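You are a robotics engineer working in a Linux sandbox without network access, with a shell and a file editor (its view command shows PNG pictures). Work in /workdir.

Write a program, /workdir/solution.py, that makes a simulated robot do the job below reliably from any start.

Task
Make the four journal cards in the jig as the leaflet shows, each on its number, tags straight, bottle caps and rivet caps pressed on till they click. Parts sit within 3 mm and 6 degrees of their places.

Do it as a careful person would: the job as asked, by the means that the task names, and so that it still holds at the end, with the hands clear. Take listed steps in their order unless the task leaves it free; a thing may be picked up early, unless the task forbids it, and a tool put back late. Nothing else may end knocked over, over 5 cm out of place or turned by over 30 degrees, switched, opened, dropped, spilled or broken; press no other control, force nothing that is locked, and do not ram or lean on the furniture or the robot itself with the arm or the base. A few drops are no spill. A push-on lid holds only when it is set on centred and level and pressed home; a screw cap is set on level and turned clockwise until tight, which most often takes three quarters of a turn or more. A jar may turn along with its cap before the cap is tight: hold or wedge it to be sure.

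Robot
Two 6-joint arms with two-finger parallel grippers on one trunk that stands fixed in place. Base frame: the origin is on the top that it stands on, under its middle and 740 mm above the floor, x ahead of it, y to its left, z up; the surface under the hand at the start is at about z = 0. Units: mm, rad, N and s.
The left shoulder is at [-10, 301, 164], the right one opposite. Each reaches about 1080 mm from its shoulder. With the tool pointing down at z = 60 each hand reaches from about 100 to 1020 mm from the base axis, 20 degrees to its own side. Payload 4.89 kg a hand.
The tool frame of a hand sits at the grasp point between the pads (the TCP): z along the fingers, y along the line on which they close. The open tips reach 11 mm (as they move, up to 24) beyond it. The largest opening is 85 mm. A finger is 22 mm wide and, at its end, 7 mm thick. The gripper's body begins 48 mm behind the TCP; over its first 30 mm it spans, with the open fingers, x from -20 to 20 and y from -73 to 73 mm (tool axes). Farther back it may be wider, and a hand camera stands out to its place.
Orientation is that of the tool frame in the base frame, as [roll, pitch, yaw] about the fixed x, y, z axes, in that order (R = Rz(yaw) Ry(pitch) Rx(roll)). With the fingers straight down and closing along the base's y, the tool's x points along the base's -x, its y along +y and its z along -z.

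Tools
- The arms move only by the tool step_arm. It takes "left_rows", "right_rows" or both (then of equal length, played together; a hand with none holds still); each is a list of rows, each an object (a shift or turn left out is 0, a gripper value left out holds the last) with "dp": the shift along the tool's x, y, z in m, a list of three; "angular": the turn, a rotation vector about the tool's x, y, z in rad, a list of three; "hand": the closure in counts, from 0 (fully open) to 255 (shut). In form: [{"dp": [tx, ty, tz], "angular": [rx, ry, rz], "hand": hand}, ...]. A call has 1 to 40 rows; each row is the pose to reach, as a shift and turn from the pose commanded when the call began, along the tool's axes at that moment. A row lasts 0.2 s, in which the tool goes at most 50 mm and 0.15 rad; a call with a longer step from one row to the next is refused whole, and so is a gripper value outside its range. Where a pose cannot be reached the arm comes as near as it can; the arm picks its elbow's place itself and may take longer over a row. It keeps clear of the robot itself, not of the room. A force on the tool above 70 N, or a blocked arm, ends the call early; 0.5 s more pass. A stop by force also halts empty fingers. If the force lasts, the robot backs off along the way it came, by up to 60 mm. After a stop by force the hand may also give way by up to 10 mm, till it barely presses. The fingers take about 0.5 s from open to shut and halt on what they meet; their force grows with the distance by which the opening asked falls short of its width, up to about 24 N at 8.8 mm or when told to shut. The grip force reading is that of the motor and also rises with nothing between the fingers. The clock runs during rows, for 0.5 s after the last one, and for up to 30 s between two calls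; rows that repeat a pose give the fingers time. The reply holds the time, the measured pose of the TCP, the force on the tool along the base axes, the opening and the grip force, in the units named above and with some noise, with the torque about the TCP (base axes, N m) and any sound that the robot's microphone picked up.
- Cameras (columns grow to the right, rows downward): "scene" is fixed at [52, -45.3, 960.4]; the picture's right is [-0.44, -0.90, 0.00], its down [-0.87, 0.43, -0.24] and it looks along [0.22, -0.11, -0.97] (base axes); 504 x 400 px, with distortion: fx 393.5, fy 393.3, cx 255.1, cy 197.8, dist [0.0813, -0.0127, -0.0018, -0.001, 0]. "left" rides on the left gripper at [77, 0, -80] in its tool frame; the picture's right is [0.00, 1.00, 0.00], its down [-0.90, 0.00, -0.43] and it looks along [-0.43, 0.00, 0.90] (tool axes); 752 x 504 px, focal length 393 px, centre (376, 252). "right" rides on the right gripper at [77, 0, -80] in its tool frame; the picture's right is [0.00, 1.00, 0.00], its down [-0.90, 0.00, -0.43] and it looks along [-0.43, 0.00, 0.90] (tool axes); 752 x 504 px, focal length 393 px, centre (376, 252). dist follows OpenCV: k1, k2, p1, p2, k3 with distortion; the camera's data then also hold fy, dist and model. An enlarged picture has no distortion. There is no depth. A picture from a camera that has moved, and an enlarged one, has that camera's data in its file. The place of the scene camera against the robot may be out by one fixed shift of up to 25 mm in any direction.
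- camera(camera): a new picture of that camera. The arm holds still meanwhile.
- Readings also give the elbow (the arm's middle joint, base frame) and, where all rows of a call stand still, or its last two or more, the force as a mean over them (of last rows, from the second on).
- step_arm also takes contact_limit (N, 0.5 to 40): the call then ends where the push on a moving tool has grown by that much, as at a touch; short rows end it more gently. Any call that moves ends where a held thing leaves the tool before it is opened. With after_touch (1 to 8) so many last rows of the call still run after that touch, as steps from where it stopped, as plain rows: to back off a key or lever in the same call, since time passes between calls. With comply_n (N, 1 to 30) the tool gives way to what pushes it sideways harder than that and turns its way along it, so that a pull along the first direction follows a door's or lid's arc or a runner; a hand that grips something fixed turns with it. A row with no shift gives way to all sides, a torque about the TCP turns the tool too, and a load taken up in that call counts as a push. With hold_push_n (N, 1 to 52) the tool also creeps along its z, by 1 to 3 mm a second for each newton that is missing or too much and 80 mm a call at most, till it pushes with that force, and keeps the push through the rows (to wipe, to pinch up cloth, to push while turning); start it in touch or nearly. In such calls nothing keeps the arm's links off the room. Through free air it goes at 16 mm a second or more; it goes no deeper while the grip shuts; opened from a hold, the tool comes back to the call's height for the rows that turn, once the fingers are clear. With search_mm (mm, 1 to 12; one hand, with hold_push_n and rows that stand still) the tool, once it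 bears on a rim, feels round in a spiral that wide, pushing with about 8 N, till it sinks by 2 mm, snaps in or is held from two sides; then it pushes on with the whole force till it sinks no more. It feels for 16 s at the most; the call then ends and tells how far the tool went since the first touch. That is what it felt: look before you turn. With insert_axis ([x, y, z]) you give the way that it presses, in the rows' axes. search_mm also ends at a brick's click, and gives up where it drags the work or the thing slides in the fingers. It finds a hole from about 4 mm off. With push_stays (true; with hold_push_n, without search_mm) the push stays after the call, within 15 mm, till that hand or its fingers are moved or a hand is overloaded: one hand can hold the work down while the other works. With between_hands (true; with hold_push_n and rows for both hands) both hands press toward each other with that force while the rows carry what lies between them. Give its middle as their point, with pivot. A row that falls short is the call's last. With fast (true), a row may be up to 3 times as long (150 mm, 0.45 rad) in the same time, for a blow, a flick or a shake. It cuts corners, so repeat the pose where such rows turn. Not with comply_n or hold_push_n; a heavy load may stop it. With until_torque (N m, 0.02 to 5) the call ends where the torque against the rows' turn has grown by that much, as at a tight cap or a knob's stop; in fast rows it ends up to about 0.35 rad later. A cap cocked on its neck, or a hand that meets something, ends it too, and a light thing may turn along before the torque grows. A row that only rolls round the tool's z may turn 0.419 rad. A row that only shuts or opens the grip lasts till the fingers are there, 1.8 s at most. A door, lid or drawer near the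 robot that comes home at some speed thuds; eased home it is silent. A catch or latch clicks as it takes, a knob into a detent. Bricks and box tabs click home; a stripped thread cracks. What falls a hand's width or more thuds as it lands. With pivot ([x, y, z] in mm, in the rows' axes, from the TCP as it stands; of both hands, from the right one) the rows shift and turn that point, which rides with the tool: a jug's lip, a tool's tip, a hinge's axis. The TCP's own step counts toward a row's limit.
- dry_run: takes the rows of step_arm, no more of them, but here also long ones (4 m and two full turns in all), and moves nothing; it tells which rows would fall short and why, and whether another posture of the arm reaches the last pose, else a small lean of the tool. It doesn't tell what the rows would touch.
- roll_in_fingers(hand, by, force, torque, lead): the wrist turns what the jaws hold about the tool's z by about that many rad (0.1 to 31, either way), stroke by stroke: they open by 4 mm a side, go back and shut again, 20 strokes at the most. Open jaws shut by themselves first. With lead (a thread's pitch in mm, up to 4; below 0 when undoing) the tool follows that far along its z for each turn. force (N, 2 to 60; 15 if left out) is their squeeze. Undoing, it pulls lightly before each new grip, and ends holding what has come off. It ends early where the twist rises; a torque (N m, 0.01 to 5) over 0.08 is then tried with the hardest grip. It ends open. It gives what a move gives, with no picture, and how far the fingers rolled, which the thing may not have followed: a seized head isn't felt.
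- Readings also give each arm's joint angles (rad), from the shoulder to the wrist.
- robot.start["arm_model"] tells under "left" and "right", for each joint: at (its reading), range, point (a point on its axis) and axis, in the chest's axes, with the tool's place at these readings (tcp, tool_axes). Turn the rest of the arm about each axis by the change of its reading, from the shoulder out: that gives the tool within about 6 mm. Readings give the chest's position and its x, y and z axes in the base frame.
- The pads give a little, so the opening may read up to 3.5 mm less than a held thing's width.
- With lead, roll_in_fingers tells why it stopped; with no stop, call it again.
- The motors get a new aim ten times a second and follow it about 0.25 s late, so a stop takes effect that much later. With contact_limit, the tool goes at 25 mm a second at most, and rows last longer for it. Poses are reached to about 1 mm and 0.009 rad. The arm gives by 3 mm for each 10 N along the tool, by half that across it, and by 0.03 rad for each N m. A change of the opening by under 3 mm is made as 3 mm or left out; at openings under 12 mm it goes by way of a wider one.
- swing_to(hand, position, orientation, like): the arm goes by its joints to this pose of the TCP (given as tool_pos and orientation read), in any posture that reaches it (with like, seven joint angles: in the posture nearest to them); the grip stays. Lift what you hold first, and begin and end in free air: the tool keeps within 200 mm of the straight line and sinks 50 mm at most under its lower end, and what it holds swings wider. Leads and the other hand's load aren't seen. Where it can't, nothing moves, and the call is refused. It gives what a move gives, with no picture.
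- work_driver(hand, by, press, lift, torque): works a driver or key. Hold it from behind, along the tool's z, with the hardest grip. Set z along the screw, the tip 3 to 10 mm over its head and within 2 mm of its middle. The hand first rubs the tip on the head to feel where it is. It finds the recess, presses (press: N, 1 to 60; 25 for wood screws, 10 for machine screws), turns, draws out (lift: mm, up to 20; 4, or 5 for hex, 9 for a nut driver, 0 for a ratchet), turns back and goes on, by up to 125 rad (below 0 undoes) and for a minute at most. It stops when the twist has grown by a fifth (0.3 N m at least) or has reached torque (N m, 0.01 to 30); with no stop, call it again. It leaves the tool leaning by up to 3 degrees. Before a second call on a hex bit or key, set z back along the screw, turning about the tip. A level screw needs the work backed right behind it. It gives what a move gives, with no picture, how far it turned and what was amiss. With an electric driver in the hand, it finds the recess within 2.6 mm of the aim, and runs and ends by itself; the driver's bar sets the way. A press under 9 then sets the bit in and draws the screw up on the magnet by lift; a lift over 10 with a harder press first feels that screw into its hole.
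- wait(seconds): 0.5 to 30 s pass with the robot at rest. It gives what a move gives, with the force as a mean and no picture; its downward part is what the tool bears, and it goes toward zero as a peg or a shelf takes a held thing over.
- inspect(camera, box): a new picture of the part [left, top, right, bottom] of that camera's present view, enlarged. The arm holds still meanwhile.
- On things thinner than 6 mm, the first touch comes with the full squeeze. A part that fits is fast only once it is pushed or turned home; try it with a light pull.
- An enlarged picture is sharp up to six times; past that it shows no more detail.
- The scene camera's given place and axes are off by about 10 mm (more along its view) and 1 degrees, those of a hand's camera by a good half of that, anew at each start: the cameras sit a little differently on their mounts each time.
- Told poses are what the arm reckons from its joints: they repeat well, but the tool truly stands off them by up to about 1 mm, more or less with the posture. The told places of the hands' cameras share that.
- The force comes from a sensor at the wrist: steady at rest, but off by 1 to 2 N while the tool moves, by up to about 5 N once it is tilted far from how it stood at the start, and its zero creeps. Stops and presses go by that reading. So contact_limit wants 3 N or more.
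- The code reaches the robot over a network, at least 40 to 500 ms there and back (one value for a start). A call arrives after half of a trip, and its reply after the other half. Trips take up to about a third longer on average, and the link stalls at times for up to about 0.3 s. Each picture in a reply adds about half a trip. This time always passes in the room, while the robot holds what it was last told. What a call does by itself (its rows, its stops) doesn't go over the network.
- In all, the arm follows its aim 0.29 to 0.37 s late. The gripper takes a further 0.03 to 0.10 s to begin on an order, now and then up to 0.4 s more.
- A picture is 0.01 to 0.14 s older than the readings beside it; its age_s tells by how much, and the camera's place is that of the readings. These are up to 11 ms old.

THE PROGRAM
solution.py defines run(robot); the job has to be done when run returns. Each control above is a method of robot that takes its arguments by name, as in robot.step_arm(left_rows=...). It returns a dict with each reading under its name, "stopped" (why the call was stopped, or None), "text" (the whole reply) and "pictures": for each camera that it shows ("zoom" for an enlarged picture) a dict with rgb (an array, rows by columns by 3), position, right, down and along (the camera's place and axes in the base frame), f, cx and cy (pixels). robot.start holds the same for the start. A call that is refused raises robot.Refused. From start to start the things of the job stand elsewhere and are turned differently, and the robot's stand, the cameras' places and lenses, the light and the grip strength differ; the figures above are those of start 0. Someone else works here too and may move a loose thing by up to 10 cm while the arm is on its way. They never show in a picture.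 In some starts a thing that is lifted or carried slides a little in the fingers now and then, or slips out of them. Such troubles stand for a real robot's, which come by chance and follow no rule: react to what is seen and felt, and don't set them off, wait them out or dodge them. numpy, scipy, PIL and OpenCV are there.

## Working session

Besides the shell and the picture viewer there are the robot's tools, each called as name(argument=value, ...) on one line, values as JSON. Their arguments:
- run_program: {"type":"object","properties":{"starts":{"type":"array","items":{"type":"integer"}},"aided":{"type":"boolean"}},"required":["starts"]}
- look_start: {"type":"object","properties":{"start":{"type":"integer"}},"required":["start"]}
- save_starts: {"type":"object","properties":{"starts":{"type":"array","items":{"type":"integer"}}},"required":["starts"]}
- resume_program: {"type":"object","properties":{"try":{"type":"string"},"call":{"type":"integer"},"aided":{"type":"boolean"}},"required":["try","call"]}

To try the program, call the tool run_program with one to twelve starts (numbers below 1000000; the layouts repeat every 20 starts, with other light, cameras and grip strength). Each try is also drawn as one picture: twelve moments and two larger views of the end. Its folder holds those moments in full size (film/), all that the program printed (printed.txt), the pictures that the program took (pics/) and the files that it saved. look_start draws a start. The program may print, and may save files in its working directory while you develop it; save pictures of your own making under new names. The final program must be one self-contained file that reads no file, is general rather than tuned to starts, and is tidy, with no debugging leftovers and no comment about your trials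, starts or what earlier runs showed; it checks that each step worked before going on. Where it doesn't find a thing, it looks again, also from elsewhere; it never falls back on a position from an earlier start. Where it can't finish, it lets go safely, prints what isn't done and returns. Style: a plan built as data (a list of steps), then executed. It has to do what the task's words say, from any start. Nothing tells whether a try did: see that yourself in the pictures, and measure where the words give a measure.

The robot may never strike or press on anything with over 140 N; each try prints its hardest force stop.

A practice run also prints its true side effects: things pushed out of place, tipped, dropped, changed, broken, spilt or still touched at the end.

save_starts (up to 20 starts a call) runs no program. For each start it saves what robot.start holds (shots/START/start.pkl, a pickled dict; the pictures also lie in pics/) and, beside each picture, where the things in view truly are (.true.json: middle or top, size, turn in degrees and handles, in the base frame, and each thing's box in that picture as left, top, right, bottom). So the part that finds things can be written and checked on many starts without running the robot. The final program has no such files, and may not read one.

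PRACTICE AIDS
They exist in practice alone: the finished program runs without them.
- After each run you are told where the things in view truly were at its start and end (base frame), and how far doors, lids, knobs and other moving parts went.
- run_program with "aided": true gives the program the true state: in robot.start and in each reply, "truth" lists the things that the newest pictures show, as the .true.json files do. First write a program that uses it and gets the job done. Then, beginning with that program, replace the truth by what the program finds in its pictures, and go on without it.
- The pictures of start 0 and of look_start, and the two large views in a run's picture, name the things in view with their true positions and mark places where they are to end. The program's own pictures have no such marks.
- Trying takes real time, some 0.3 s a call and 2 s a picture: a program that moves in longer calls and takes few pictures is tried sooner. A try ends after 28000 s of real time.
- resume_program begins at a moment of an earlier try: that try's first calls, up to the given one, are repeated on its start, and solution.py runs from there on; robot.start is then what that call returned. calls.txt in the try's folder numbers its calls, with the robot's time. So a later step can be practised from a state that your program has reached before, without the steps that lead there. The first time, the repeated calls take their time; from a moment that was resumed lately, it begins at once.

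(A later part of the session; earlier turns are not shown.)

```bash
cd /workdir; cut -c1-210 runs/016_start0/log.txt | head -90
```

```text
[21 40s] align right True [ 3.69  3.08 -8.9 ] [-3.27 -3.02 -0.91] [ 334.82 -159.6    12.  ] yaw -90.0 tilt 0.0
[36 72s] align left True [-0.53 -2.45 -8.96] [1.   4.23 6.89] [ 334.82 -159.6    12.  ] yaw -90.0 tilt 0.0
[55 122s] survey [4, 4, 4, 4, 4] [array([ 285., -447.]), array([ 293., -506.]), array([ 450., -227.]), array([ 189., -221.])]
[55 122s] == card 8
[55 122s]   choose right 180 (0, -3) spin 0
[59 129s]   locate True card 8 [283.57 146.3   16.89] yaw -83.4 tilt 0.0 was [283.33 146.05  17.  ] shares [0.89, 0.89] shots [24, 25]
[63 135s]   feel 4 False settled [ 0.03 -0.4   0.12] 3 end [ 0.43  0.2  -0.38] z 33.2 F [-0.4  0.2  0. ]
[65 139s]   taken gap 56.0
[69 143s]   gauge d_tool [-0.53 -0.73 -0.  ] rot [ 0.   -0.   -0.22] shares [0.74] shot 27 base [ 380.89 -104.27   12.  ] 0.64
[75 152s]   feel 7 False settled [ 0.29 -0.36 -0.21] 5 end [-0.21  0.04  1.09] z 36.1 F [-0.5  0.3  3.1]
[78 155s]   seated True [ 0.73 -0.47  0.  ] yaw -0.0 tilt 0.0 share 0.94
[78 155s] == card 5
[78 155s]   choose right 180 (0, -3) spin 0
[82 160s]   locate True card 5 [198.19 136.22  17.23] yaw -83.3 tilt 0.0 was [197.87 135.96  17.  ] shares [0.86, 0.85] shots [29, 30]
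[88 169s]   feel 4 False settled [ 0.91  0.18 -0.31] 5 end [ 0.81 -0.52  0.09] z 34.0 F [ 0.1  0.  -0.1]
[90 173s]   taken gap 56.0
[94 178s]   gauge d_tool [-0.04 -0.99 -0.  ] rot [ 0.    0.   -0.34] shares [0.77] shot 32 base [ 381.07 -214.2    12.  ] 0.97
[97 184s]   feel 7 False settled [0.38 0.24 0.63] 2 end [0.38 0.04 1.33] z 36.8 F [-0.2 -0.3  3.7]
[100 187s]   seated True [-0.08 -0.02  0.  ] yaw -0.3 tilt 0.0 share 0.86
[100 187s] == card 3
[100 187s]   choose right 180 (0, -3) spin 0
[104 192s]   locate True card 3 [296.62  34.9   17.03] yaw -83.3 tilt 0.0 was [296.35  34.03  17.  ] shares [0.87, 0.88] shots [34, 35]
[110 200s]   feel 4 False settled [ 0.18 -0.1   0.39] 5 end [-0.12  0.1   0.39] z 34.1 F [ 0.3  0.2 -0.1]
[112 204s]   taken gap 56.0
[116 208s]   gauge d_tool [-0.44 -0.29 -0.  ] rot [ 0.    0.   -0.02] shares [0.98] shot 37 base [ 288.86 -104.37   12.  ] 0.94
[118 212s]   feel 7 False settled [ 0.23 -0.31  0.33] 1 end [ 0.63 -0.21  1.53] z 37.3 F [-0.9  0.4  2.8]
[121 215s]   seated True [0.26 0.14 0.  ] yaw -0.0 tilt 0.0 share 0.97
[121 215s] == card 9
[121 215s]   choose right 180 (0, -3) spin 0
[125 219s]   locate True card 9 [211.11  25.07  17.16] yaw -83.3 tilt 0.0 was [210.79  24.67  17.  ] shares [0.86, 0.86] shots [39, 40]
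[129 226s]   feel 4 False settled [0.09 0.43 0.45] 3 end [ 0.09 -0.07 -0.35] z 33.5 F [ 0.1 -0.1 -0.3]
[131 229s]   taken gap 56.0
[135 234s]   gauge d_tool [-0.03 -0.07 -0.  ] rot [-0.    0.    0.02] shares [0.83] shot 42 base [ 288.89 -214.41   12.  ] 0.88
[139 240s]   feel 7 False settled [-0.02  0.4   0.06] 3 end [0.18 0.4  1.86] z 36.9 F [-1.  -0.5  4.1]
[142 244s]   seated True [-0.4   0.09  0.  ] yaw -0.1 tilt 0.0 share 0.87
[142 244s] == daisy on card 8
[142 244s]   choose right 165 (0, -1.2) spin 0
[146 247s]   locate True daisy yellow [ 316.27 -337.58   17.87] yaw -89.9 tilt 0.0 was [ 317.17 -337.98   17.  ] shares [0.94, 0.94] shots [44, 45]
[150 254s]   feel 4 False settled [-0.07  0.28  0.12] 3 end [-0.07  0.18 -0.18] z 39.3 F [-0.3  0.  -0.5]
[152 258s]   taken gap 36.7
[156 263s]   gauge d_tool [ 0.11 -0.27 -0.  ] rot [-0.   -0.   -0.71] shares [0.62] shot 47 base [ 380.56 -104.84   20.  ] 0.99
[161 271s]   feel 7 True settled [-0.3   0.28 -0.13] 4 end [-0.2   0.28  3.17] z 46.1 F [0.3 0.4 1.1]
[164 274s]   seated True [-0.92 -0.09 -0.  ] yaw -0.3 tilt 0.0 share 0.95
[164 274s] == daisy on card 5
[164 274s]   choose left 15 (0, -1.2) spin 0
[170 287s]   locate True daisy white [ 453.02 -337.86   17.63] yaw -90.0 tilt 0.0 was [ 453.2  -338.14   17.  ] shares [0.94, 0.93] shots [49, 50]
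[176 296s]   feel 4 False settled [ 0.48  0.16 -0.04] 5 end [0.38 0.16 0.16] z 39.4 F [0.2 0.4 0.4]
[178 299s]   taken gap 36.7
[182 303s]   gauge d_tool [-0.16  0.87  0.  ] rot [-0.   -0.    1.18] shares [0.63] shot 52 base [ 381.76 -214.89   20.  ] 0.77
[188 312s]   feel 7 False settled [ 0.51 -0.58 -0.27] 5 end [ 0.81 -0.28  2.43] z 45.8 F [ 1.6 -0.1  3.8]
[191 315s]   seated True [ 0.38  0.79 -0.  ] yaw 0.8 tilt 0.0 share 0.87
[191 315s] == daisy on card 3
[191 315s]   choose right 135 (-10, -1.2) spin 0
[196 325s]   locate True daisy orange [ 248.29 -337.49   17.29] yaw -90.0 tilt 0.0 was [ 249.24 -338.08   17.  ] shares [0.95, 0.95] shots [54, 55]
[198 329s]   feel 4 False settled [-0.19 -0.22 -0.22] 1 end [ 0.71  0.08 -0.05] z 39.5 F [ 0.3 -0.1 -0.2]
[200 333s]   taken gap 36.7
[204 338s]   gauge d_tool [-0.25 -0.91 -0.04] rot [ 0.09 -0.   -0.52] shares [0.68] shot 57 base [ 289.04 -104.77   20.  ] 0.78
[206 342s]   feel 7 True settled [-0.39 -0.06 -0.01] 1 end [0.11 0.14 3.89] z 47.5 F [0.3 0.2 1.5]
[209 346s]   seated True [-0.15 -0.1  -0.  ] yaw -0.4 tilt 0.0 share 0.94
[209 346s] == daisy on card 9
[209 346s]   choose right 15 (0, -1.2) spin 0
[213 352s]   locate True daisy pink [ 384.18 -337.71   17.12] yaw -89.9 tilt 0.0 was [ 385.18 -338.01   17.  ] shares [0.93, 0.93] shots [59, 60]
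[219 361s]   feel 4 False settled [0.32 0.41 0.17] 5 end [-0.88 -0.09 -0.13] z 38.6 F [-0.1 -0.2 -0.3]
[221 364s]   taken gap 36.7
[225 368s]   gauge d_tool [-0.   -0.94  0.  ] rot [-0.   -0.   -1.24] shares [0.68] shot 62 base [ 288.66 -214.54   20.  ] 0.96
[231 377s]   feel 7 True settled [ 0.5   0.28 -0.08] 5 end [0.4  0.58 2.72] z 45.7 F [ 0.3 -0.8  1.5]
[234 380s]   seated True [-0.59 -0.18  0.  ] yaw -1.0 tilt 0.0 share 0.94
[234 380s] == bottle cap on card 8
[234 380s]   choose left 0 (12, -0.5) spin 0
[240 393s]   locate True bottle cap [ 453.01 -402.42   16.58] yaw -89.9 tilt 0.0 was [ 453.38 -404.02   15.  ] shares [0.85, 0.86] shots [64, 65]
[243 398s]   feel 4 False settled [-0.3   0.2   0.47] 2 end [0.2  0.21 0.67] z 42.1 F [ 0.5 -0.9 -0.2]
[245 403s] !! TROUBLE Trouble the fingers did not close squarely on the bottle cap
[246 405s]   choose left 180 (-12, -0.5) spin 0
[250 413s]   locate True bottle cap [ 450.86 -406.09   14.49] yaw -89.9 tilt 2.1 was [ 453.01 -402.42   16.58] shares [0.68, 0.78] shots [66, 67]
[250 413s]   choose left 180 (-12, -0.5) spin 0
[254 417s]   locate True bottle cap [ 450.68 -406.6    15.75] yaw -89.9 tilt 0.0 was [ 450.86 -406.09   14.49] shares [0.69, 0.7] shots [68, 69]
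[256 422s]   feel 4 False settled [ 0.23 -0.02  0.29] 1 end [-0.07  0.4   0.79] z 41.4 F [ 0.4 -1.6  0. ]
[258 425s]   taken gap 28.4
[263 432s]   gauge d_tool [-0.54 -0.49 -0.12] rot [0. 0. 0.] shares [0.62] shot 71 base [ 381.49 -105.19   20.  ] 0.97
[266 437s]   feel 7 False settled [ 0.08  0.34 -0.15] 2 end [0.38 0.04 2.55] z 52.7 F [ 0.1 -0.5  5. ]
[269 442s]   seated True [0.24 0.43 1.3 ] yaw 0.0 tilt 0.0 share 0.84
[272 448s]    heard snap
[272 448s]   feel 20 True settled [0.28 0.23 0.17] 1 end [ 0.98  0.13 13.67] z 58.0 F [ 0.  -0.4  2.6]
[273 449s] == bottle cap on card 5
[273 449s]   choose left 135 (-12, -0.5) spin 0
[277 454s]   locate True bottle cap [ 385.72 -404.08   14.26] yaw -90.0 tilt 1.4 was [ 385.45 -404.11   15.  ] shares [0.66, 0.76] shots [73, 74]
[281 461s]   feel 4 False settled [-0.04 -0.06 -0.76] 3 end [-0.1  -0.47 -0.61] z 38.6 F [ 0.  -1.6  0.2]
[283 465s]   taken gap 28.8
[287 469s]   gauge d_tool [ 1.35 -1.78 -3.33] rot [8.73 2.02 2.  ] shares [0.61, 0.83] shot 76 base [ 382.11 -215.1    20.  ] 0.73
[290 474s]   feel 7 True settled [ 0.12  0.33 -0.76] 2 end [ 0.22 -0.47  7.74] z 53.0 F [ 0.  -1.6  1.2]
```

```bash
cd /workdir; wc -l src/*.py runs/016_start0/log.txt; sed -n 90,400p runs/016_start0/log.txt | cut -c1-200
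```

```text
   92 src/a_head.py
  110 src/b_kit.py
  107 src/c_kin.py
   49 src/d_room.py
  298 src/e_shot.py
  224 src/f_hand.py
   65 src/g_hold.py
  250 src/h_cell.py
  269 src/i_work.py
  246 runs/016_start0/log.txt
 1710 total
[290 474s]   feel 7 True settled [ 0.12  0.33 -0.76] 2 end [ 0.22 -0.47  7.74] z 53.0 F [ 0.  -1.6  1.2]
[292 476s]   gauge d_tool [ 0.14 -0.02  0.02] rot [-0. -0. -0.] shares [0.92] shot 77 base [ 388.04 -191.78   60.59] 0.83
[296 481s]   feel 7 True settled [-0.37  0.22  0.14] 3 end [0.13 0.02 7.54] z 52.8 F [-0.8 -1.7  1.9]
[298 483s]   gauge d_tool [-0.01 -0.1  -0.02] rot [-0. -0. -0.] shares [0.9] shot 78 base [ 387.18 -195.11   61.13] 0.92
[300 486s]   feel 7 True settled [-0.19  0.35 -0.06] 1 end [ 0.61 -0.25  7.34] z 52.6 F [-0.5 -1.7  1.6]
[302 488s]   gauge d_tool [-0.32 -0.11 -0.08] rot [-0. -0. -0.] shares [0.89] shot 79 base [ 387.36 -194.28   60.93] 0.9
[305 493s]   feel 7 True settled [ 0.12 -0.39 -0.66] 2 end [ 0.72 -0.19  7.84] z 53.1 F [-0.7 -1.4  1.7]
[307 495s]   gauge d_tool [-0.04 -0.04 -0.01] rot [-0. -0. -0.] shares [0.9] shot 80 base [ 388.17 -194.22   61.03] 0.89
[309 498s]   feel 7 True settled [-0.32 -0.29 -0.76] 1 end [ 0.58 -0.59  7.24] z 52.5 F [-0.4 -1.4  1. ]
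[311 500s]   gauge d_tool [ 0.17 -0.03  0.03] rot [-0. -0. -0.] shares [0.9] shot 81 base [ 386.23 -194.32   60.53] 0.9
[314 504s]   feel 7 True settled [ 0.18 -0.32  0.04] 2 end [ 0.38 -0.22  7.14] z 52.4 F [-0.1 -1.6  1.1]
[316 506s] !! TROUBLE Trouble the bottle cap does not go down into its place
[316 506s] !! TROUBLE Trouble the left arm has no free way
[348 575s]   search found bottle cap [ 411.92 -200.55    2.  ] yaw -0.0 tilt 0.0
[348 575s] !! TROUBLE Trouble neither hand can get at the bottle cap
[348 575s]   choose right 30 (12, -0.5) spin 0
[354 588s]   locate True bottle cap [ 316.41 -404.18   14.89] yaw -89.9 tilt 0.0 was [ 317.33 -404.     15.  ] shares [0.82, 0.84] shots [97, 98]
[361 596s]   feel 4 False settled [-0.49  1.42  8.25] 6 end [-1.95  3.94 21.95] z 61.7 F [-1.  -0.7 -0.4]
[363 599s] !! TROUBLE Trouble the fingers did not close squarely on the bottle cap
[364 601s] !! TROUBLE Trouble the right arm did not get to its pose (out of reach)
[364 601s]   choose right 0 (12, -0.5) spin 0
[368 606s]   locate True bottle cap [ 316.09 -403.08   15.99] yaw -89.9 tilt 0.0 was [ 316.41 -404.18   14.89] shares [0.82, 0.82] shots [99, 100]
[374 615s]   feel 4 False settled [-0.78 -0.13  0.15] 5 end [-0.49  0.78 -0.15] z 40.7 F [-0.2 -1.  -0.3]
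[376 618s]   taken gap 29.2
[380 622s]   gauge d_tool [-1.01 -1.09 -0.17] rot [ 2.3  -0.99 -0.51] shares [0.76, 0.93] shot 102 base [ 380.06 -214.22   20.  ] 0.84
[383 628s]   feel 7 True settled [ 0.13  0.31 -0.24] 2 end [0.63 0.31 3.16] z 52.1 F [-0.4 -0.9  0.6]
[386 631s]   seated True [0.17 0.47 1.3 ] yaw 0.0 tilt 0.0 share 0.84
[389 637s]    heard snap
[389 637s]   feel 20 True settled [-0.14 -0.11 -0.03] 1 end [ 0.76  0.19 13.87] z 58.2 F [-0.7 -0.4  2. ]
[390 639s] == bottle cap on card 3
[390 639s]   choose right 330 (12, -0.5) spin 0
[394 643s]   locate True bottle cap [ 247.6  -404.42   14.25] yaw -89.9 tilt 0.0 was [ 249.28 -404.16   15.  ] shares [0.81, 0.87] shots [104, 105]
[396 646s]   feel 4 False settled [ 0.2  -0.05  0.1 ] 1 end [ 1.65  2.47 13.79] z 52.9 F [ 0.2  0.  -0.4]
[398 649s] !! TROUBLE Trouble the fingers did not close squarely on the bottle cap
[400 652s]   choose right 150 (-12, -0.5) spin 0
[404 660s]   locate True bottle cap [ 248.64 -403.68   14.53] yaw -89.9 tilt 0.0 was [ 247.6  -404.42   14.25] shares [0.71, 0.75] shots [106, 107]
[406 664s]   feel 4 False settled [0.35 0.21 0.12] 1 end [ 2.01  2.63 11.51] z 50.9 F [ 0.9 -0.6 -0.7]
[408 667s] !! TROUBLE Trouble the fingers did not close squarely on the bottle cap
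[410 670s]   choose right 120 (-12, -0.5) spin 0
[414 674s]   locate True bottle cap [ 248.56 -403.68   15.23] yaw -89.9 tilt 0.0 was [ 248.64 -403.68   14.53] shares [0.71, 0.75] shots [108, 109]
[416 678s]   feel 4 False settled [ 0.18 -0.33  0.22] 1 end [ 1.1  -0.28  0.51] z 40.6 F [ 0.6  0.6 -0.5]
[418 682s]   taken gap 29.2
[422 688s]   gauge d_tool [-0.06 -0.69 -0.02] rot [ 0. -0.  0.] shares [0.72] shot 111 base [ 289.26 -104.82   20.  ] 0.9
[425 693s]   feel 7 False settled [0.26 0.06 0.13] 2 end [0.56 0.46 1.63] z 51.3 F [-0.3  0.1  4.9]
[428 697s]   seated True [ 0.1  -0.08  1.3 ] yaw -0.0 tilt 0.0 share 0.84
[431 703s]    heard snap
[431 703s]   feel 20 True settled [ 0.08 -0.29  0.47] 1 end [ 0.58  0.31 13.77] z 58.1 F [-1.2 -0.4  1.7]
[432 705s] == bottle cap on card 9
[432 705s] !! TROUBLE Trouble neither hand can get at the bottle cap
[432 705s] !! TROUBLE Trouble neither hand can get at the bottle cap
[432 705s] !! TROUBLE Trouble neither hand can get at the bottle cap
[432 705s] !! TROUBLE Trouble neither hand can get at the bottle cap
[432 705s] !! TROUBLE Trouble neither hand can get at the bottle cap
[432 705s] !! TROUBLE Trouble neither hand can get at the bottle cap
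[432 705s] !! TROUBLE Trouble neither hand can get at the bottle cap
[432 705s] !! TROUBLE Trouble neither hand can get at the bottle cap
[432 705s] == FAILED bottle cap on card 9 neither hand can get at the bottle cap
[432 705s] == tag on card 8
[432 705s]   choose right 180 (0, -1) spin 0
[436 715s]   locate True tag [402.06 149.05  17.2 ] yaw -83.3 tilt 0.0 was [401.88 148.07  17.  ] shares [0.92, 0.92] shots [113, 114]
[440 721s]   feel 4 False settled [0.34 0.19 0.11] 3 end [-0.36  0.59  0.31] z 40.7 F [-0.5 -0.1 -0.4]
[442 725s]   taken gap 18.0
[447 731s]   gauge d_tool [-0.62 -0.    0.  ] rot [-0.    0.   -0.08] shares [0.81] shot 116 base [ 380.98 -104.67   20.  ] 0.63
[449 735s]   feel 7 False settled [0.22 0.13 0.4 ] 1 end [ 0.82 -0.07  2.2 ] z 47.1 F [-1.8 -0.4  4.9]
[452 739s]   seated True [0.81 0.58 0.  ] yaw -0.2 tilt 0.0 share 0.97
[452 739s] == tag on card 5
[452 739s]   choose right 180 (0, -1) spin 0
[456 743s]   locate True tag [352.42 142.79  17.91] yaw -83.2 tilt 0.0 was [352.23 142.17  17.  ] shares [0.88, 0.88] shots [118, 119]
[458 748s]   feel 4 False settled [-0.21 -0.35  0.5 ] 1 end [-0.21 -0.35  0.8 ] z 41.9 F [-0.7  0.   0. ]
[460 751s] !! TROUBLE Trouble the fingers did not close squarely on the tag
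[461 753s]   choose right 180 (0, -1) spin 0
[465 756s]   locate False tag [352.42 142.79  17.91] yaw -83.2 tilt 0.0 was [352.42 142.79  17.91] shares [0.26, 0.24, 0.0, 0.0, 0.46, 0.47, 0.24, 0.25, 0.28, 0.28, 0.0, 0.0, 0.48, 0.5, 0.25, 0.26] sh
[465 756s] !! TROUBLE Trouble the tag is not where it was
[471 774s]   search found tag [361.38 142.63  22.  ] yaw -83.3 tilt 0.0
[471 774s]   choose right 180 (10, -1) spin 0
[475 781s]   locate True tag [357.63 144.12  11.76] yaw -86.2 tilt 0.0 was [361.38 142.63  22.  ] shares [0.37, 0.38, 0.0, 0.0, 0.41, 0.49, 0.38, 0.38, 0.34, 0.39, 0.0, 0.0, 0.46, 0.46, 0.31, 0.33] sh
[475 781s] !! TROUBLE Trouble neither hand can get at the tag
[475 781s]   choose right 180 (0, -1) spin 0
[479 786s]   locate True tag [412.57  59.82  17.34] yaw -83.3 tilt 0.0 was [412.45  58.44  17.  ] shares [0.94, 0.94] shots [127, 128]
[481 790s]   feel 4 False settled [-0.07 -0.28  0.36] 1 end [-0.17 -0.68  0.46] z 41.0 F [-0.8  0.  -0.2]
[483 794s]   taken gap 18.0
[487 799s]   gauge d_tool [-0.49 -0.72  0.  ] rot [-0.   -0.   -0.09] shares [0.88] shot 130 base [ 381.62 -213.72   20.  ] 0.95
[489 803s]   feel 7 False settled [ 0.11 -0.26  0.24] 1 end [ 0.41 -0.26  1.84] z 47.1 F [-1.1 -0.3  4.5]
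[492 807s]   seated True [0.42 0.32 0.  ] yaw 0.2 tilt 0.0 share 0.95
[492 807s] == tag on card 3
[492 807s]   choose right 180 (0, -1) spin 0
[496 811s]   locate True tag [362.95  53.76  17.62] yaw -83.3 tilt 0.0 was [362.8  52.7  17. ] shares [0.95, 0.95] shots [132, 133]
[502 820s]   feel 4 False settled [0.25 0.38 0.18] 5 end [-0.45 -0.42  0.38] z 41.2 F [-0.6  0.1 -0.2]
[504 824s]   taken gap 18.0
[508 828s]   gauge d_tool [-0.22  0.24 -0.  ] rot [-0.   -0.   -0.13] shares [0.89] shot 135 base [ 289.36 -104.4    20.  ] 0.89
[513 836s]   feel 7 False settled [ 0.25 -0.28  0.02] 4 end [ 0.05 -0.08  1.92] z 46.9 F [-1.2 -0.9  6.5]
[516 840s]   seated True [0.02 0.24 0.  ] yaw -0.1 tilt 0.0 share 0.95
[516 840s] == tag on card 9
[516 840s] !! TROUBLE Trouble neither hand can get at the tag
[516 840s] !! TROUBLE Trouble neither hand can get at the tag
[516 840s] !! TROUBLE Trouble neither hand can get at the tag
[516 840s] !! TROUBLE Trouble neither hand can get at the tag
[516 840s] !! TROUBLE Trouble neither hand can get at the tag
[516 840s] !! TROUBLE Trouble neither hand can get at the tag
[516 840s] !! TROUBLE Trouble neither hand can get at the tag
[516 840s] !! TROUBLE Trouble neither hand can get at the tag
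[516 840s] == FAILED tag on card 9 neither hand can get at the tag
[516 840s] == rivet cap on card 8
[516 840s]   choose right 135 (12, 0.9) spin 105
[520 846s]   locate True rivet cap [ 185.35 -222.42    0.69] yaw -0.0 tilt 0.0 was [ 188.95 -221.39    4.  ] shares [0.97, 0.95] shots [137, 138]
[520 846s]   choose right 135 (12, 0.9) spin 105
[524 850s]   locate True rivet cap [ 185.14 -222.18    0.08] yaw -0.0 tilt 0.0 was [ 185.35 -222.42    0.69] shares [0.97, 0.96] shots [139, 140]
[528 855s]   feel 4 False settled [ 0.14 -0.1   0.32] 3 end [ 2.29 -2.55 15.07] z 42.1 F [0.  0.7 0.3]
[530 858s] !! TROUBLE Trouble the fingers did not close squarely on the rivet cap
[531 861s] !! TROUBLE Trouble the right arm did not get to its pose (out of reach)
[531 861s]   choose right 330 (-12, 0.9) spin -270
[535 868s]   locate True rivet cap [ 184.99 -222.59    0.7 ] yaw -0.0 tilt 0.0 was [ 185.14 -222.18    0.08] shares [0.82, 0.83] shots [141, 142]
[541 878s]   feel 4 False settled [0.05 0.48 0.01] 5 end [0.03 0.01 0.46] z 28.1 F [0.7 0.6 0.7]
[543 882s]   taken gap 12.8
[547 887s]   gauge d_tool [-0.07 -0.16 -0.02] rot [-0. -0. -0.] shares [0.83] shot 144 base [ 381.34 -105.07   20.  ] 0.71
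[549 891s]   feel 7 False settled [0.42 0.11 1.3 ] 1 end [0.42 0.21 3.5 ] z 55.5 F [-0.9  0.5  5.7]
[552 895s]   seated True [0.03 0.36 1.9 ] yaw 90.0 tilt 0.0 share 0.9
[556 902s]    heard snap
[556 902s]   feel 20 True settled [-0.72  0.21 -0.73] 1 end [-0.52  0.61 13.17] z 60.1 F [-1.2 -0.5  1.9]
[557 903s] == rivet cap on card 5
[557 903s]   choose right 15 (0, 0.9) spin 120
[561 908s]   locate True rivet cap [ 450.36 -227.6    -0.52] yaw -0.0 tilt 0.0 was [ 450.21 -226.98    4.  ] shares [0.87, 0.87] shots [146, 147]
[561 908s]   choose right 15 (0, 0.9) spin 120
[565 912s]   locate True rivet cap [ 450.1  -227.65    0.28] yaw -0.0 tilt 0.0 was [ 450.36 -227.6    -0.52] shares [0.88, 0.88] shots [148, 149]
[569 919s]   feel 4 True settled [ 0.2  -0.35 -0.27] 3 end [ 0.8  -0.65  4.63] z 30.1 F [ 0.3  0.  -0.1]
[569 919s] !! TROUBLE Trouble the fingers met something on their way to the rivet cap
[570 922s]   choose right 345 (0, 0.9) spin -210
[574 926s]   locate True rivet cap [ 450.16 -227.84   -0.28] yaw -0.0 tilt 0.0 was [ 450.1  -227.65    0.28] shares [0.9, 0.9] shots [150, 151]
[577 932s]   feel 4 False settled [-0.16  0.24  0.49] 2 end [-0.66 -0.06  0.09] z 25.0 F [-0.6 -0.1  0.1]
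[579 936s]   taken gap 12.8
[583 940s]   gauge d_tool [ 0.19 -0.57  0.  ] rot [ 0. -0.  0.] shares [0.84] shot 153 base [ 381.52 -213.97   20.  ] 0.78
[588 948s]   feel 7 False settled [-0.13  0.14  0.22] 4 end [0.07 0.34 2.02] z 51.7 F [-0.6 -0.7  5.5]
[591 952s]   seated True [ 0.48 -0.45  1.9 ] yaw 150.0 tilt 0.0 share 0.88
[594 957s]    heard snap
[594 957s]   feel 20 True settled [-0.58  0.47 -0.03] 1 end [ 0.62  0.37 13.27] z 60.2 F [-0.1  0.4  2.3]
[595 959s] == rivet cap on card 3
[595 959s]   choose right 255 (32, 0.9) spin -225
[599 966s]   locate True rivet cap [ 289.56 -506.56    0.7 ] yaw 0.0 tilt 0.0 was [ 292.59 -505.63    4.  ] shares [0.9, 0.88] shots [155, 156]
[599 966s]   choose right 255 (32, 0.9) spin -225
[603 971s]   locate True rivet cap [ 289.55 -506.24    0.87] yaw 0.0 tilt 0.0 was [ 289.56 -506.56    0.7 ] shares [0.9, 0.89] shots [157, 158]
[605 976s]   feel 4 False settled [-0.03  0.12  0.73] 1 end [-0.14  0.01  0.7 ] z 28.9 F [ 1.  -0.8 -0.1]
[606 977s]    STOP stopped in row 3 (right hand): the held thing left the tool; the commanded pose is now the measured one
[607 979s] !! TROUBLE Trouble the fingers did not close squarely on the rivet cap
[608 981s]   choose right 240 (42, 0.9) spin 90
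[613 986s]   locate True rivet cap [ 287.83 -510.75    0.63] yaw 0.0 tilt 0.0 was [ 289.55 -506.24    0.87] shares [0.86, 0.94] shots [159, 160]
[613 986s]   choose right 240 (42, 0.9) spin 90
[617 990s]   locate True rivet cap [ 287.16 -511.71   -0.23] yaw 0.0 tilt 0.0 was [ 287.83 -510.75    0.63] shares [0.92, 0.92] shots [161, 162]
[623 999s]   feel 4 False settled [ 0.02 -0.33 -0.07] 5 end [-0.13 -0.46  0.12] z 26.2 F [ 1.7  0.1 -0.2]
[625 1003s]   taken gap 12.4
[629 1010s]   gauge d_tool [-0.34  0.06 -0.43] rot [-0.84 -1.16  0.7 ] shares [0.81, 0.96] shot 164 base [ 288.54 -104.42   20.  ] 0.66
[635 1018s]    heard snap
[635 1018s]   feel 7 True settled [0.1  0.44 0.3 ] 5 end [-0.2   0.04  2.8 ] z 53.3 F [ 2.2 -1.8 -0.8]
[638 1022s]   seated False [-2.69  1.3   1.9 ] yaw 90.0 tilt 0.0 share 0.98
[642 1025s]   locate True rivet cap [ 273.2  -115.26   26.58] yaw 0.1 tilt 0.0 was [ 274.86 -112.77   27.9 ] shares [0.88, 0.89] shots [166, 167]
[642 1025s]   seated True [-0.2  -0.37  0.58] yaw 90.0 tilt 0.0 share 0.89
[642 1025s] == rivet cap on card 9
[642 1025s] == FAILED rivet cap on card 9 the tag under it is missing
```

```bash
cd /workdir; cat src/a_head.py src/b_kit.py src/c_kin.py src/d_room.py
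```

```text
"""Assemble four journal cards in their jig with a two-armed robot.

Lengths are in mm, angles in rad, forces in N; places are in the base frame.
"""
import itertools
from contextlib import suppress
from dataclasses import dataclass, field, replace

import cv2
import numpy as np
from scipy import ndimage, optimize
from scipy.sparse.csgraph import dijkstra
from scipy.spatial.distance import cdist
from scipy.spatial.transform import Rotation

UP = np.array([0.0, 0.0, 1.0])
DEG = np.pi / 180


class Trouble(Exception):
    """A step did not go as planned."""


class Dropped(Trouble):
    """A carried part has left the fingers."""


class Missing(Trouble):
    """A part is nowhere to be seen."""


# ---------------------------------------------------------------- geometry

def rot(vector):
    return Rotation.from_rotvec(vector).as_matrix()


def rotvec(matrix):
    return Rotation.from_matrix(matrix).as_rotvec()


def turn(yaw):
    c, s = np.cos(yaw), np.sin(yaw)
    return np.array([[c, -s, 0.0], [s, c, 0.0], [0.0, 0.0, 1.0]])


def wrap(angle, period=2 * np.pi):
    return (angle + period / 2) % period - period / 2


def at_height(point, z):
    return np.array([point[0], point[1], z], float)


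def pointing(yaw, lean=0.0):
    """Tool axes for fingers down, the camera behind the heading yaw, leaning ahead."""
    return turn(yaw) @ rot([0, -lean, 0]) @ np.diag([-1.0, 1.0, -1.0])


@dataclass
class Pose:
    p: np.ndarray
    R: np.ndarray = field(default_factory=lambda: np.eye(3))

    @staticmethod
    def flat(x, y, z, yaw=0.0):
        return Pose(np.array([x, y, z], float), turn(yaw))

    @property
    def yaw(self):
        return np.arctan2(self.R[1, 0], self.R[0, 0])

    def __matmul__(self, other):
        if isinstance(other, Pose):
            return Pose(self.p + self.R @ other.p, self.R @ other.R)
        return np.asarray(other, float) @ self.R.T + self.p

    def inverse(self):
        return Pose(-self.R.T @ self.p, self.R.T)

    def shifted(self, by):
        return Pose(self.p + by, self.R)

    def toward(self, other, share):
        return Pose(self.p + share * (other.p - self.p),
                    self.R @ rot(share * rotvec(self.R.T @ other.R)))

    def apart(self, other):
        """Distance and angle to another pose."""
        return np.linalg.norm(other.p - self.p), np.linalg.norm(rotvec(self.R.T @ other.R))




# ---------------------------------------------------------------- the kit

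def ring(radius, z, x=0.0, count=48):
    """Edge points (place, outward normal) round a level circle."""
    angles = np.arange(count) * 2 * np.pi / count
    out = np.stack([np.cos(angles), np.sin(angles), 0 * angles], axis=1)
    return np.hstack([radius * out + [x, 0, z], out])


def loop(corners, z, step):
    """Edge points along a level polygon whose corners run anticlockwise."""
    points = []
    corners = np.array(corners, float)
    for one, two in zip(corners, np.roll(corners, -1, axis=0)):
        length = np.linalg.norm(two - one)
        count = max(1, round(length / step))
        along = (two - one) / length
        points += [[*(one + (k + 0.5) / count * (two - one)), z, along[1], -along[0], 0] for k in range(count)]
    return np.array(points)


def petals(z):
    """Edge points round a daisy's twelve petals."""
    t = np.linspace(-80, 80, 11) * DEG
    place = np.stack([14.2 + 4.8 * np.cos(t), 3.33 * np.sin(t), z + 0 * t], axis=1)
    out = np.stack([np.cos(t) / 4.8, np.sin(t) / 3.33, 0 * t], axis=1)
    out /= np.linalg.norm(out, axis=1, keepdims=True)
    return np.vstack([np.hstack([place @ turn(a).T, out @ turn(a).T]) for a in np.arange(12) * 30 * DEG])


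@dataclass(eq=False)
class Kind:
    """The shape of a sort of thing; its frame sits in the middle of its foot."""
    name: str
    size: tuple
    marks: np.ndarray       # edges on its top
    rims: np.ndarray        # stacked outlines, of which the outermost one shows
    period: float           # the turn after which its edges look the same; 0 if round
    round: bool = False

    @property
    def radius(self):
        return self.size[0] / 2 if self.round else np.hypot(*self.size[:2]) / 2

    @property
    def height(self):
        return self.size[2]


def slab(name, size, step=2.0, corners=None, marks=(), period=np.pi):
    x, y, z = size[0] / 2, size[1] / 2, size[2]
    corners = corners or [(x, y), (-x, y), (-x, -y), (x, -y)]
    top = loop(corners, z, step)
    return Kind(name, size, np.vstack([top, *marks]), np.array([top, loop(corners, 0, step)]), period)


def lathed(name, size, profile, marks):
    return Kind(name, size, marks, np.array([ring(r, z) for r, z in profile]), 0, True)


TAG_HOLE = -12.0
PLATE = slab('jig', (236, 180, 12), 4)
POCKET = slab('pocket', (70, 40, 8))
REST = slab('card rest', (208, 270, 9), 4)
BOARD = slab('daisy board', (164, 272, 9), 4)
CARD = slab('card', (88, 56, 3))
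TAG = slab('tag', (38, 18, 3), 1, [(19, 9), (-15, 9), (-19, 5), (-19, -5), (-15, -9), (19, -9)],
           [ring(5, 3, TAG_HOLE, 24), ring(3, 3, TAG_HOLE, 16)], 2 * np.pi)
DAISY = Kind('daisy', (38, 38, 3), np.vstack([petals(3), ring(3, 3, count=16)]),
             np.array([petals(3), petals(0)]), 30 * DEG, True)
CAP = lathed('bottle cap', (29, 29, 8), [(14.6, 0), (14.5, 2.5), (13.6, 5.8), (12.7, 7.3), (10.5, 7.9)],
             ring(7.1, 8.4))
RIVET = lathed('rivet cap', (13, 13, 10), [(6.5, 0), (6.5, 6.5), (6, 8), (5, 9.2), (3, 10)], np.empty((0, 6)))

POCKET_PLACES = [(-55, 46), (55, 46), (-55, -46), (55, -46)]
POCKETS = Kind('pockets', (180, 132, 8), np.vstack([POCKET.marks + [x, y, 0, 0, 0, 0] for x, y in POCKET_PLACES]),
               np.hstack([POCKET.rims + [x, y, 0, 0, 0, 0] for x, y in POCKET_PLACES]), np.pi)
DAISY_POST, TAG_POST = (-20.0, 0.0), (11.0, -15.0)
POST_SIZE = (5, 5, 8)
GUIDE_HEIGHT = 13.0
LEAFLET_WIDTH, LEAFLET_LENGTH, LEAFLET_SLOPE = 420.0, 297.0, 57 * DEG

POCKET_DIGIT, CARD_DIGIT = ((0, 0), (7.25, 11.35)), ((27, 11.7), (5.45, 8.7))
DIGITS = {
    3: '+#####+. #+..###. #....##+ ....+##+ ....###. ..####.. '
       '...+###. .....### .....### #....### #...+##+ ######+.',
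    5: '+######. +######. +#...... ++...... +#...... +######. '
       '.....### .....### .....### #....### #...+##+ ######+.',
    8: '.+####+. +##..##+ ###..### ###..### +##..##+ .+####+. '
       '+##..##. ###..### ##+..+## ##+..### ###..### .#####+.',
    9: '.+####.. +##..##. ###..### ###..### ###..### ###..### '
       '.####### .....### .....### ++...##+ ++..+##. +####+..'}
DAISY_COLOURS = {'white': (1.0, 1.0, 1.0), 'yellow': (1.0, 0.85, 0.15),
                 'orange': (1.0, 0.47, 0.12), 'pink': (1.0, 0.48, 0.65)}


@dataclass(eq=False)
class Thing:
    kind: Kind
    pose: Pose
    label: object = None    # a card's or pocket's number, a daisy's colour

    def __str__(self):
        return self.kind.name if self.label is None else f'{self.kind.name} {self.label}'

    @property
    def top(self):
        return self.pose @ [0, 0, self.kind.height]
# ---------------------------------------------------------------- the arm's shape

UPPER_ARM, FOREARM, WRIST_REACH, TOOL_LENGTH = 425.0, 392.0, 100.0, 242.0
SHOULDER_SIDE, FOREARM_SIDE, WRIST_SIDE = 138.0, 7.0, 134.0
OPEN = 85.0
PAD_WIDTH, PAD_THICKNESS = 22.0, 7.0
CAMERA_MOUNT = Pose(np.array([77.0, 0.0, -80.0]),
                    rot([0, -25.5 * DEG, 0]) @ turn(np.pi / 2))


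def tip_reach(gap):
    """How far the fingertips stand beyond the TCP at an opening."""
    return np.sqrt(57.15 ** 2 - (gap / 2 - 5.5) ** 2) - 32.85


def hand_balls(gap):
    """Balls (x, y, z, radius) in the tool frame over the hand's body, and over its fingers."""
    tip, half = tip_reach(gap), gap / 2
    body = [(0, 0, z, 43) for z in (-135, -115)]
    body += [(80, y, z, 22) for y in (-8, 8) for z in (-95, -108)]
    body += [(-41, y, z, 16) for y in (-9, 9) for z in (-88, -110)]
    fingers = []
    for side in (-1, 1):
        body += [(0, side * 20, -72, 26), (0, side * (50 + gap / 10), tip - 88, 20),
                 (0, side * (half + 20), tip - 53, 18)]
        for x in (-1, 0, 1):
            fingers += [(7.5 * x, side * (half + 3.5), tip - 3.5, 3.5)]
            fingers += [(11 * x, side * (half + out), tip, 0) for out in (0, PAD_THICKNESS)]
            fingers += [(5 * x, side * (half + 6), tip - back, 6.5) for back in (12, 22, 32)]
    return np.array(body, float), np.array(fingers, float)


class Linkage:
    """Kinematics of one arm; the left one is the mirror image of the right one."""

    def __init__(self, model, chest):
        self.base = np.array(chest, float) + model['point'][0]
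        self.mirror = np.array([1.0, model['axis'][0][2], 1.0]).round()
        self.limits = np.delete(np.array(model['range'], float), 2, axis=0)

    def joints(self, pose):
        """Joint angles for a tool pose; NaN if it is out of reach."""
        x, z = pose.R[:, 0] * self.mirror, pose.R[:, 2] * self.mirror
        wrist = (pose.p - self.base) * self.mirror - TOOL_LENGTH * z
        radius = np.hypot(wrist[0], wrist[1])
        if radius < WRIST_SIDE + 5:
            return np.full(6, np.nan)
        pan = np.arctan2(wrist[1], wrist[0]) - np.arcsin(WRIST_SIDE / radius)
        c, s = np.cos(pan), np.sin(pan)
        frame = np.array([[c, s, 0], [-s, c, 0], [0, 0, 1]])
        x, z, wrist = frame @ x, frame @ z, frame @ wrist
        slope = np.arctan2(-z[0], -z[2])
        a = np.array([np.cos(slope), 0, -np.sin(slope)])
        out, up = wrist[0] - WRIST_REACH * a[0], wrist[2] - WRIST_REACH * a[2]
        bend = (out ** 2 + up ** 2 - UPPER_ARM ** 2 - FOREARM ** 2) / (2 * UPPER_ARM * FOREARM)
        if abs(bend) > 1:
            return np.full(6, np.nan)
        elbow = np.arccos(bend)
        lift = np.arctan2(out, up) - np.arctan2(FOREARM * np.sin(elbow), UPPER_ARM + FOREARM * bend)
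        b = np.array([z[1] * a[2], z[2] * a[0] - z[0] * a[2], -z[1] * a[0]])
        return np.array([pan, lift, elbow, lift + elbow - slope, np.arccos(z[1]),
                         np.arctan2(-x @ b, -x @ a)])

    def slack(self, q):
        """Least distance of the joints from their limits and from a stretched elbow."""
        q = np.atleast_2d(q)
        ends = np.minimum(q - self.limits[:, 0], self.limits[:, 1] - q).min(axis=1)
        return np.minimum(ends, (q[:, 2] - 0.2) / 2)

    def frames(self, q):
        """Shoulder axis, elbow, wrist joints, wrist axis, TCP and tool axes for rows of angles."""
        q = np.atleast_2d(q)[:, :, None]
        zero = 0 * q[:, 0]
        u = np.hstack([np.cos(q[:, 0]), np.sin(q[:, 0]), zero])
        v = np.hstack([-np.sin(q[:, 0]), np.cos(q[:, 0]), zero])
        bent, slope = q[:, 1] + q[:, 2], q[:, 1] + q[:, 2] - q[:, 3]
        elbow = UPPER_ARM * (np.sin(q[:, 1]) * u + np.cos(q[:, 1]) * UP) + FOREARM_SIDE * v
        first = elbow + FOREARM * (np.sin(bent) * u + np.cos(bent) * UP)
        a = np.cos(slope) * u - np.sin(slope) * UP
        second = first + (WRIST_SIDE - FOREARM_SIDE) * v
        z = np.cos(q[:, 4]) * v + np.sin(q[:, 4]) * np.cross(v, a)
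        x = -np.cos(q[:, 5]) * a - np.sin(q[:, 5]) * np.cross(z, a)
        tcp = second + WRIST_REACH * a + TOOL_LENGTH * z
        v, a, x, z = (w * self.mirror for w in (v, a, x, z))
        elbow, first, second, tcp = (w * self.mirror + self.base for w in (elbow, first, second, tcp))
        return v, elbow, first, second, a, tcp, np.stack([x, np.cross(z, x), z], axis=-1)

    def poses(self, q):
        return [Pose(p, R) for p, R in zip(*self.frames(q)[-2:])]

    def balls(self, q, gap):
        """Centres (a row for each posture) and radii of balls over the parts of the arm."""
        v, elbow, first, second, a, tcp, axes = self.frames(q)
        z, base = axes[:, :, 2], self.base + 0 * v
        shoulder, knee = base + SHOULDER_SIDE * v, elbow + (SHOULDER_SIDE - FOREARM_SIDE) * v

        def rods(*spans):
            centres = [one + t * (two - one) for one, two, _, n in spans for t in np.linspace(0, 1, n)]
            return np.stack(centres, axis=1), np.array([r for _, _, r, n in spans for _ in range(n)])

        body, fingers = ((tcp[:, None] + np.einsum('nij,mj->nmi', axes, b[:, :3]), b[:, 3]) for b in hand_balls(gap))
        root = shoulder + 0.25 * (knee - shoulder)
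        return {'column': rods((base - 150 * UP, base - 50 * UP, 70, 3), (base, shoulder, 64, 3), (shoulder, root, 58, 3)),
                'arm': rods((root, knee, 58, 7), (knee, elbow + 8 * v, 60, 3), (elbow, first, 42, 8)),
                'wrist': rods((first - 18 * v, second, 46, 4), (second - 15 * a, second + WRIST_REACH * a, 46, 3),
                              (tcp - (TOOL_LENGTH + 15) * z, tcp - 160 * z, 46, 3)),
                'body': body, 'fingers': fingers}


# ---------------------------------------------------------------- obstacles

@dataclass
class Solid:
    """A box or upright cylinder; its pose sits in the middle of its foot."""
    pose: Pose
    size: tuple
    round: bool = False


def block(low, high):
    low, high = np.array(low, float), np.array(high, float)
    return Solid(Pose(at_height((low + high) / 2, low[2])), high - low)


def solids_of(thing):
    """The solids that a thing is made of."""
    pose, kind = thing.pose, thing.kind
    solids = [Solid(pose, kind.size, kind.round)]
    if kind is CARD:
        solids += [Solid(pose @ Pose.flat(*post, CARD.height), POST_SIZE, True) for post in (DAISY_POST, TAG_POST)]
    if kind is POCKET:
        for sx, sy in itertools.product((-1, 1), repeat=2):
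            solids += [Solid(pose @ Pose.flat(sx * 40.4, sy * 30.3, 0), (15.8, 3.6, GUIDE_HEIGHT)),
                       Solid(pose @ Pose.flat(sx * 46.4, sy * 24.3, 0), (3.8, 15.6, GUIDE_HEIGHT))]
    return solids


class Obstacles:
    """Distances to a set of solids and balls."""

    def __init__(self, solids, balls):
        self.half = np.array([s.size for s in solids], float) / 2
        self.axes = np.array([s.pose.R for s in solids])
        middles = np.array([s.pose @ [0, 0, s.size[2] / 2] for s in solids])
        self.origin = np.einsum('sj,sjk->sk', middles, self.axes)
        self.bend = self.half[:, 0] * [s.round for s in solids]
        self.balls = balls

    def distance(self, points):
        local = points @ self.axes.transpose(1, 0, 2).reshape(3, -1)
        beyond = np.abs(local.reshape(len(points), -1, 3) - self.origin) - self.half
        x, y, z = beyond[..., 0] + self.bend, beyond[..., 1] + self.bend, beyond[..., 2]
        flat = np.hypot(np.maximum(x, 0), np.maximum(y, 0)) + np.minimum(np.maximum(x, y), 0) - self.bend
        solid = np.hypot(np.maximum(flat, 0), np.maximum(z, 0)) + np.minimum(np.maximum(flat, z), 0)
        centres, radii = self.balls
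        return np.minimum(solid.min(axis=1), (cdist(points, centres) - radii).min(axis=1))
```

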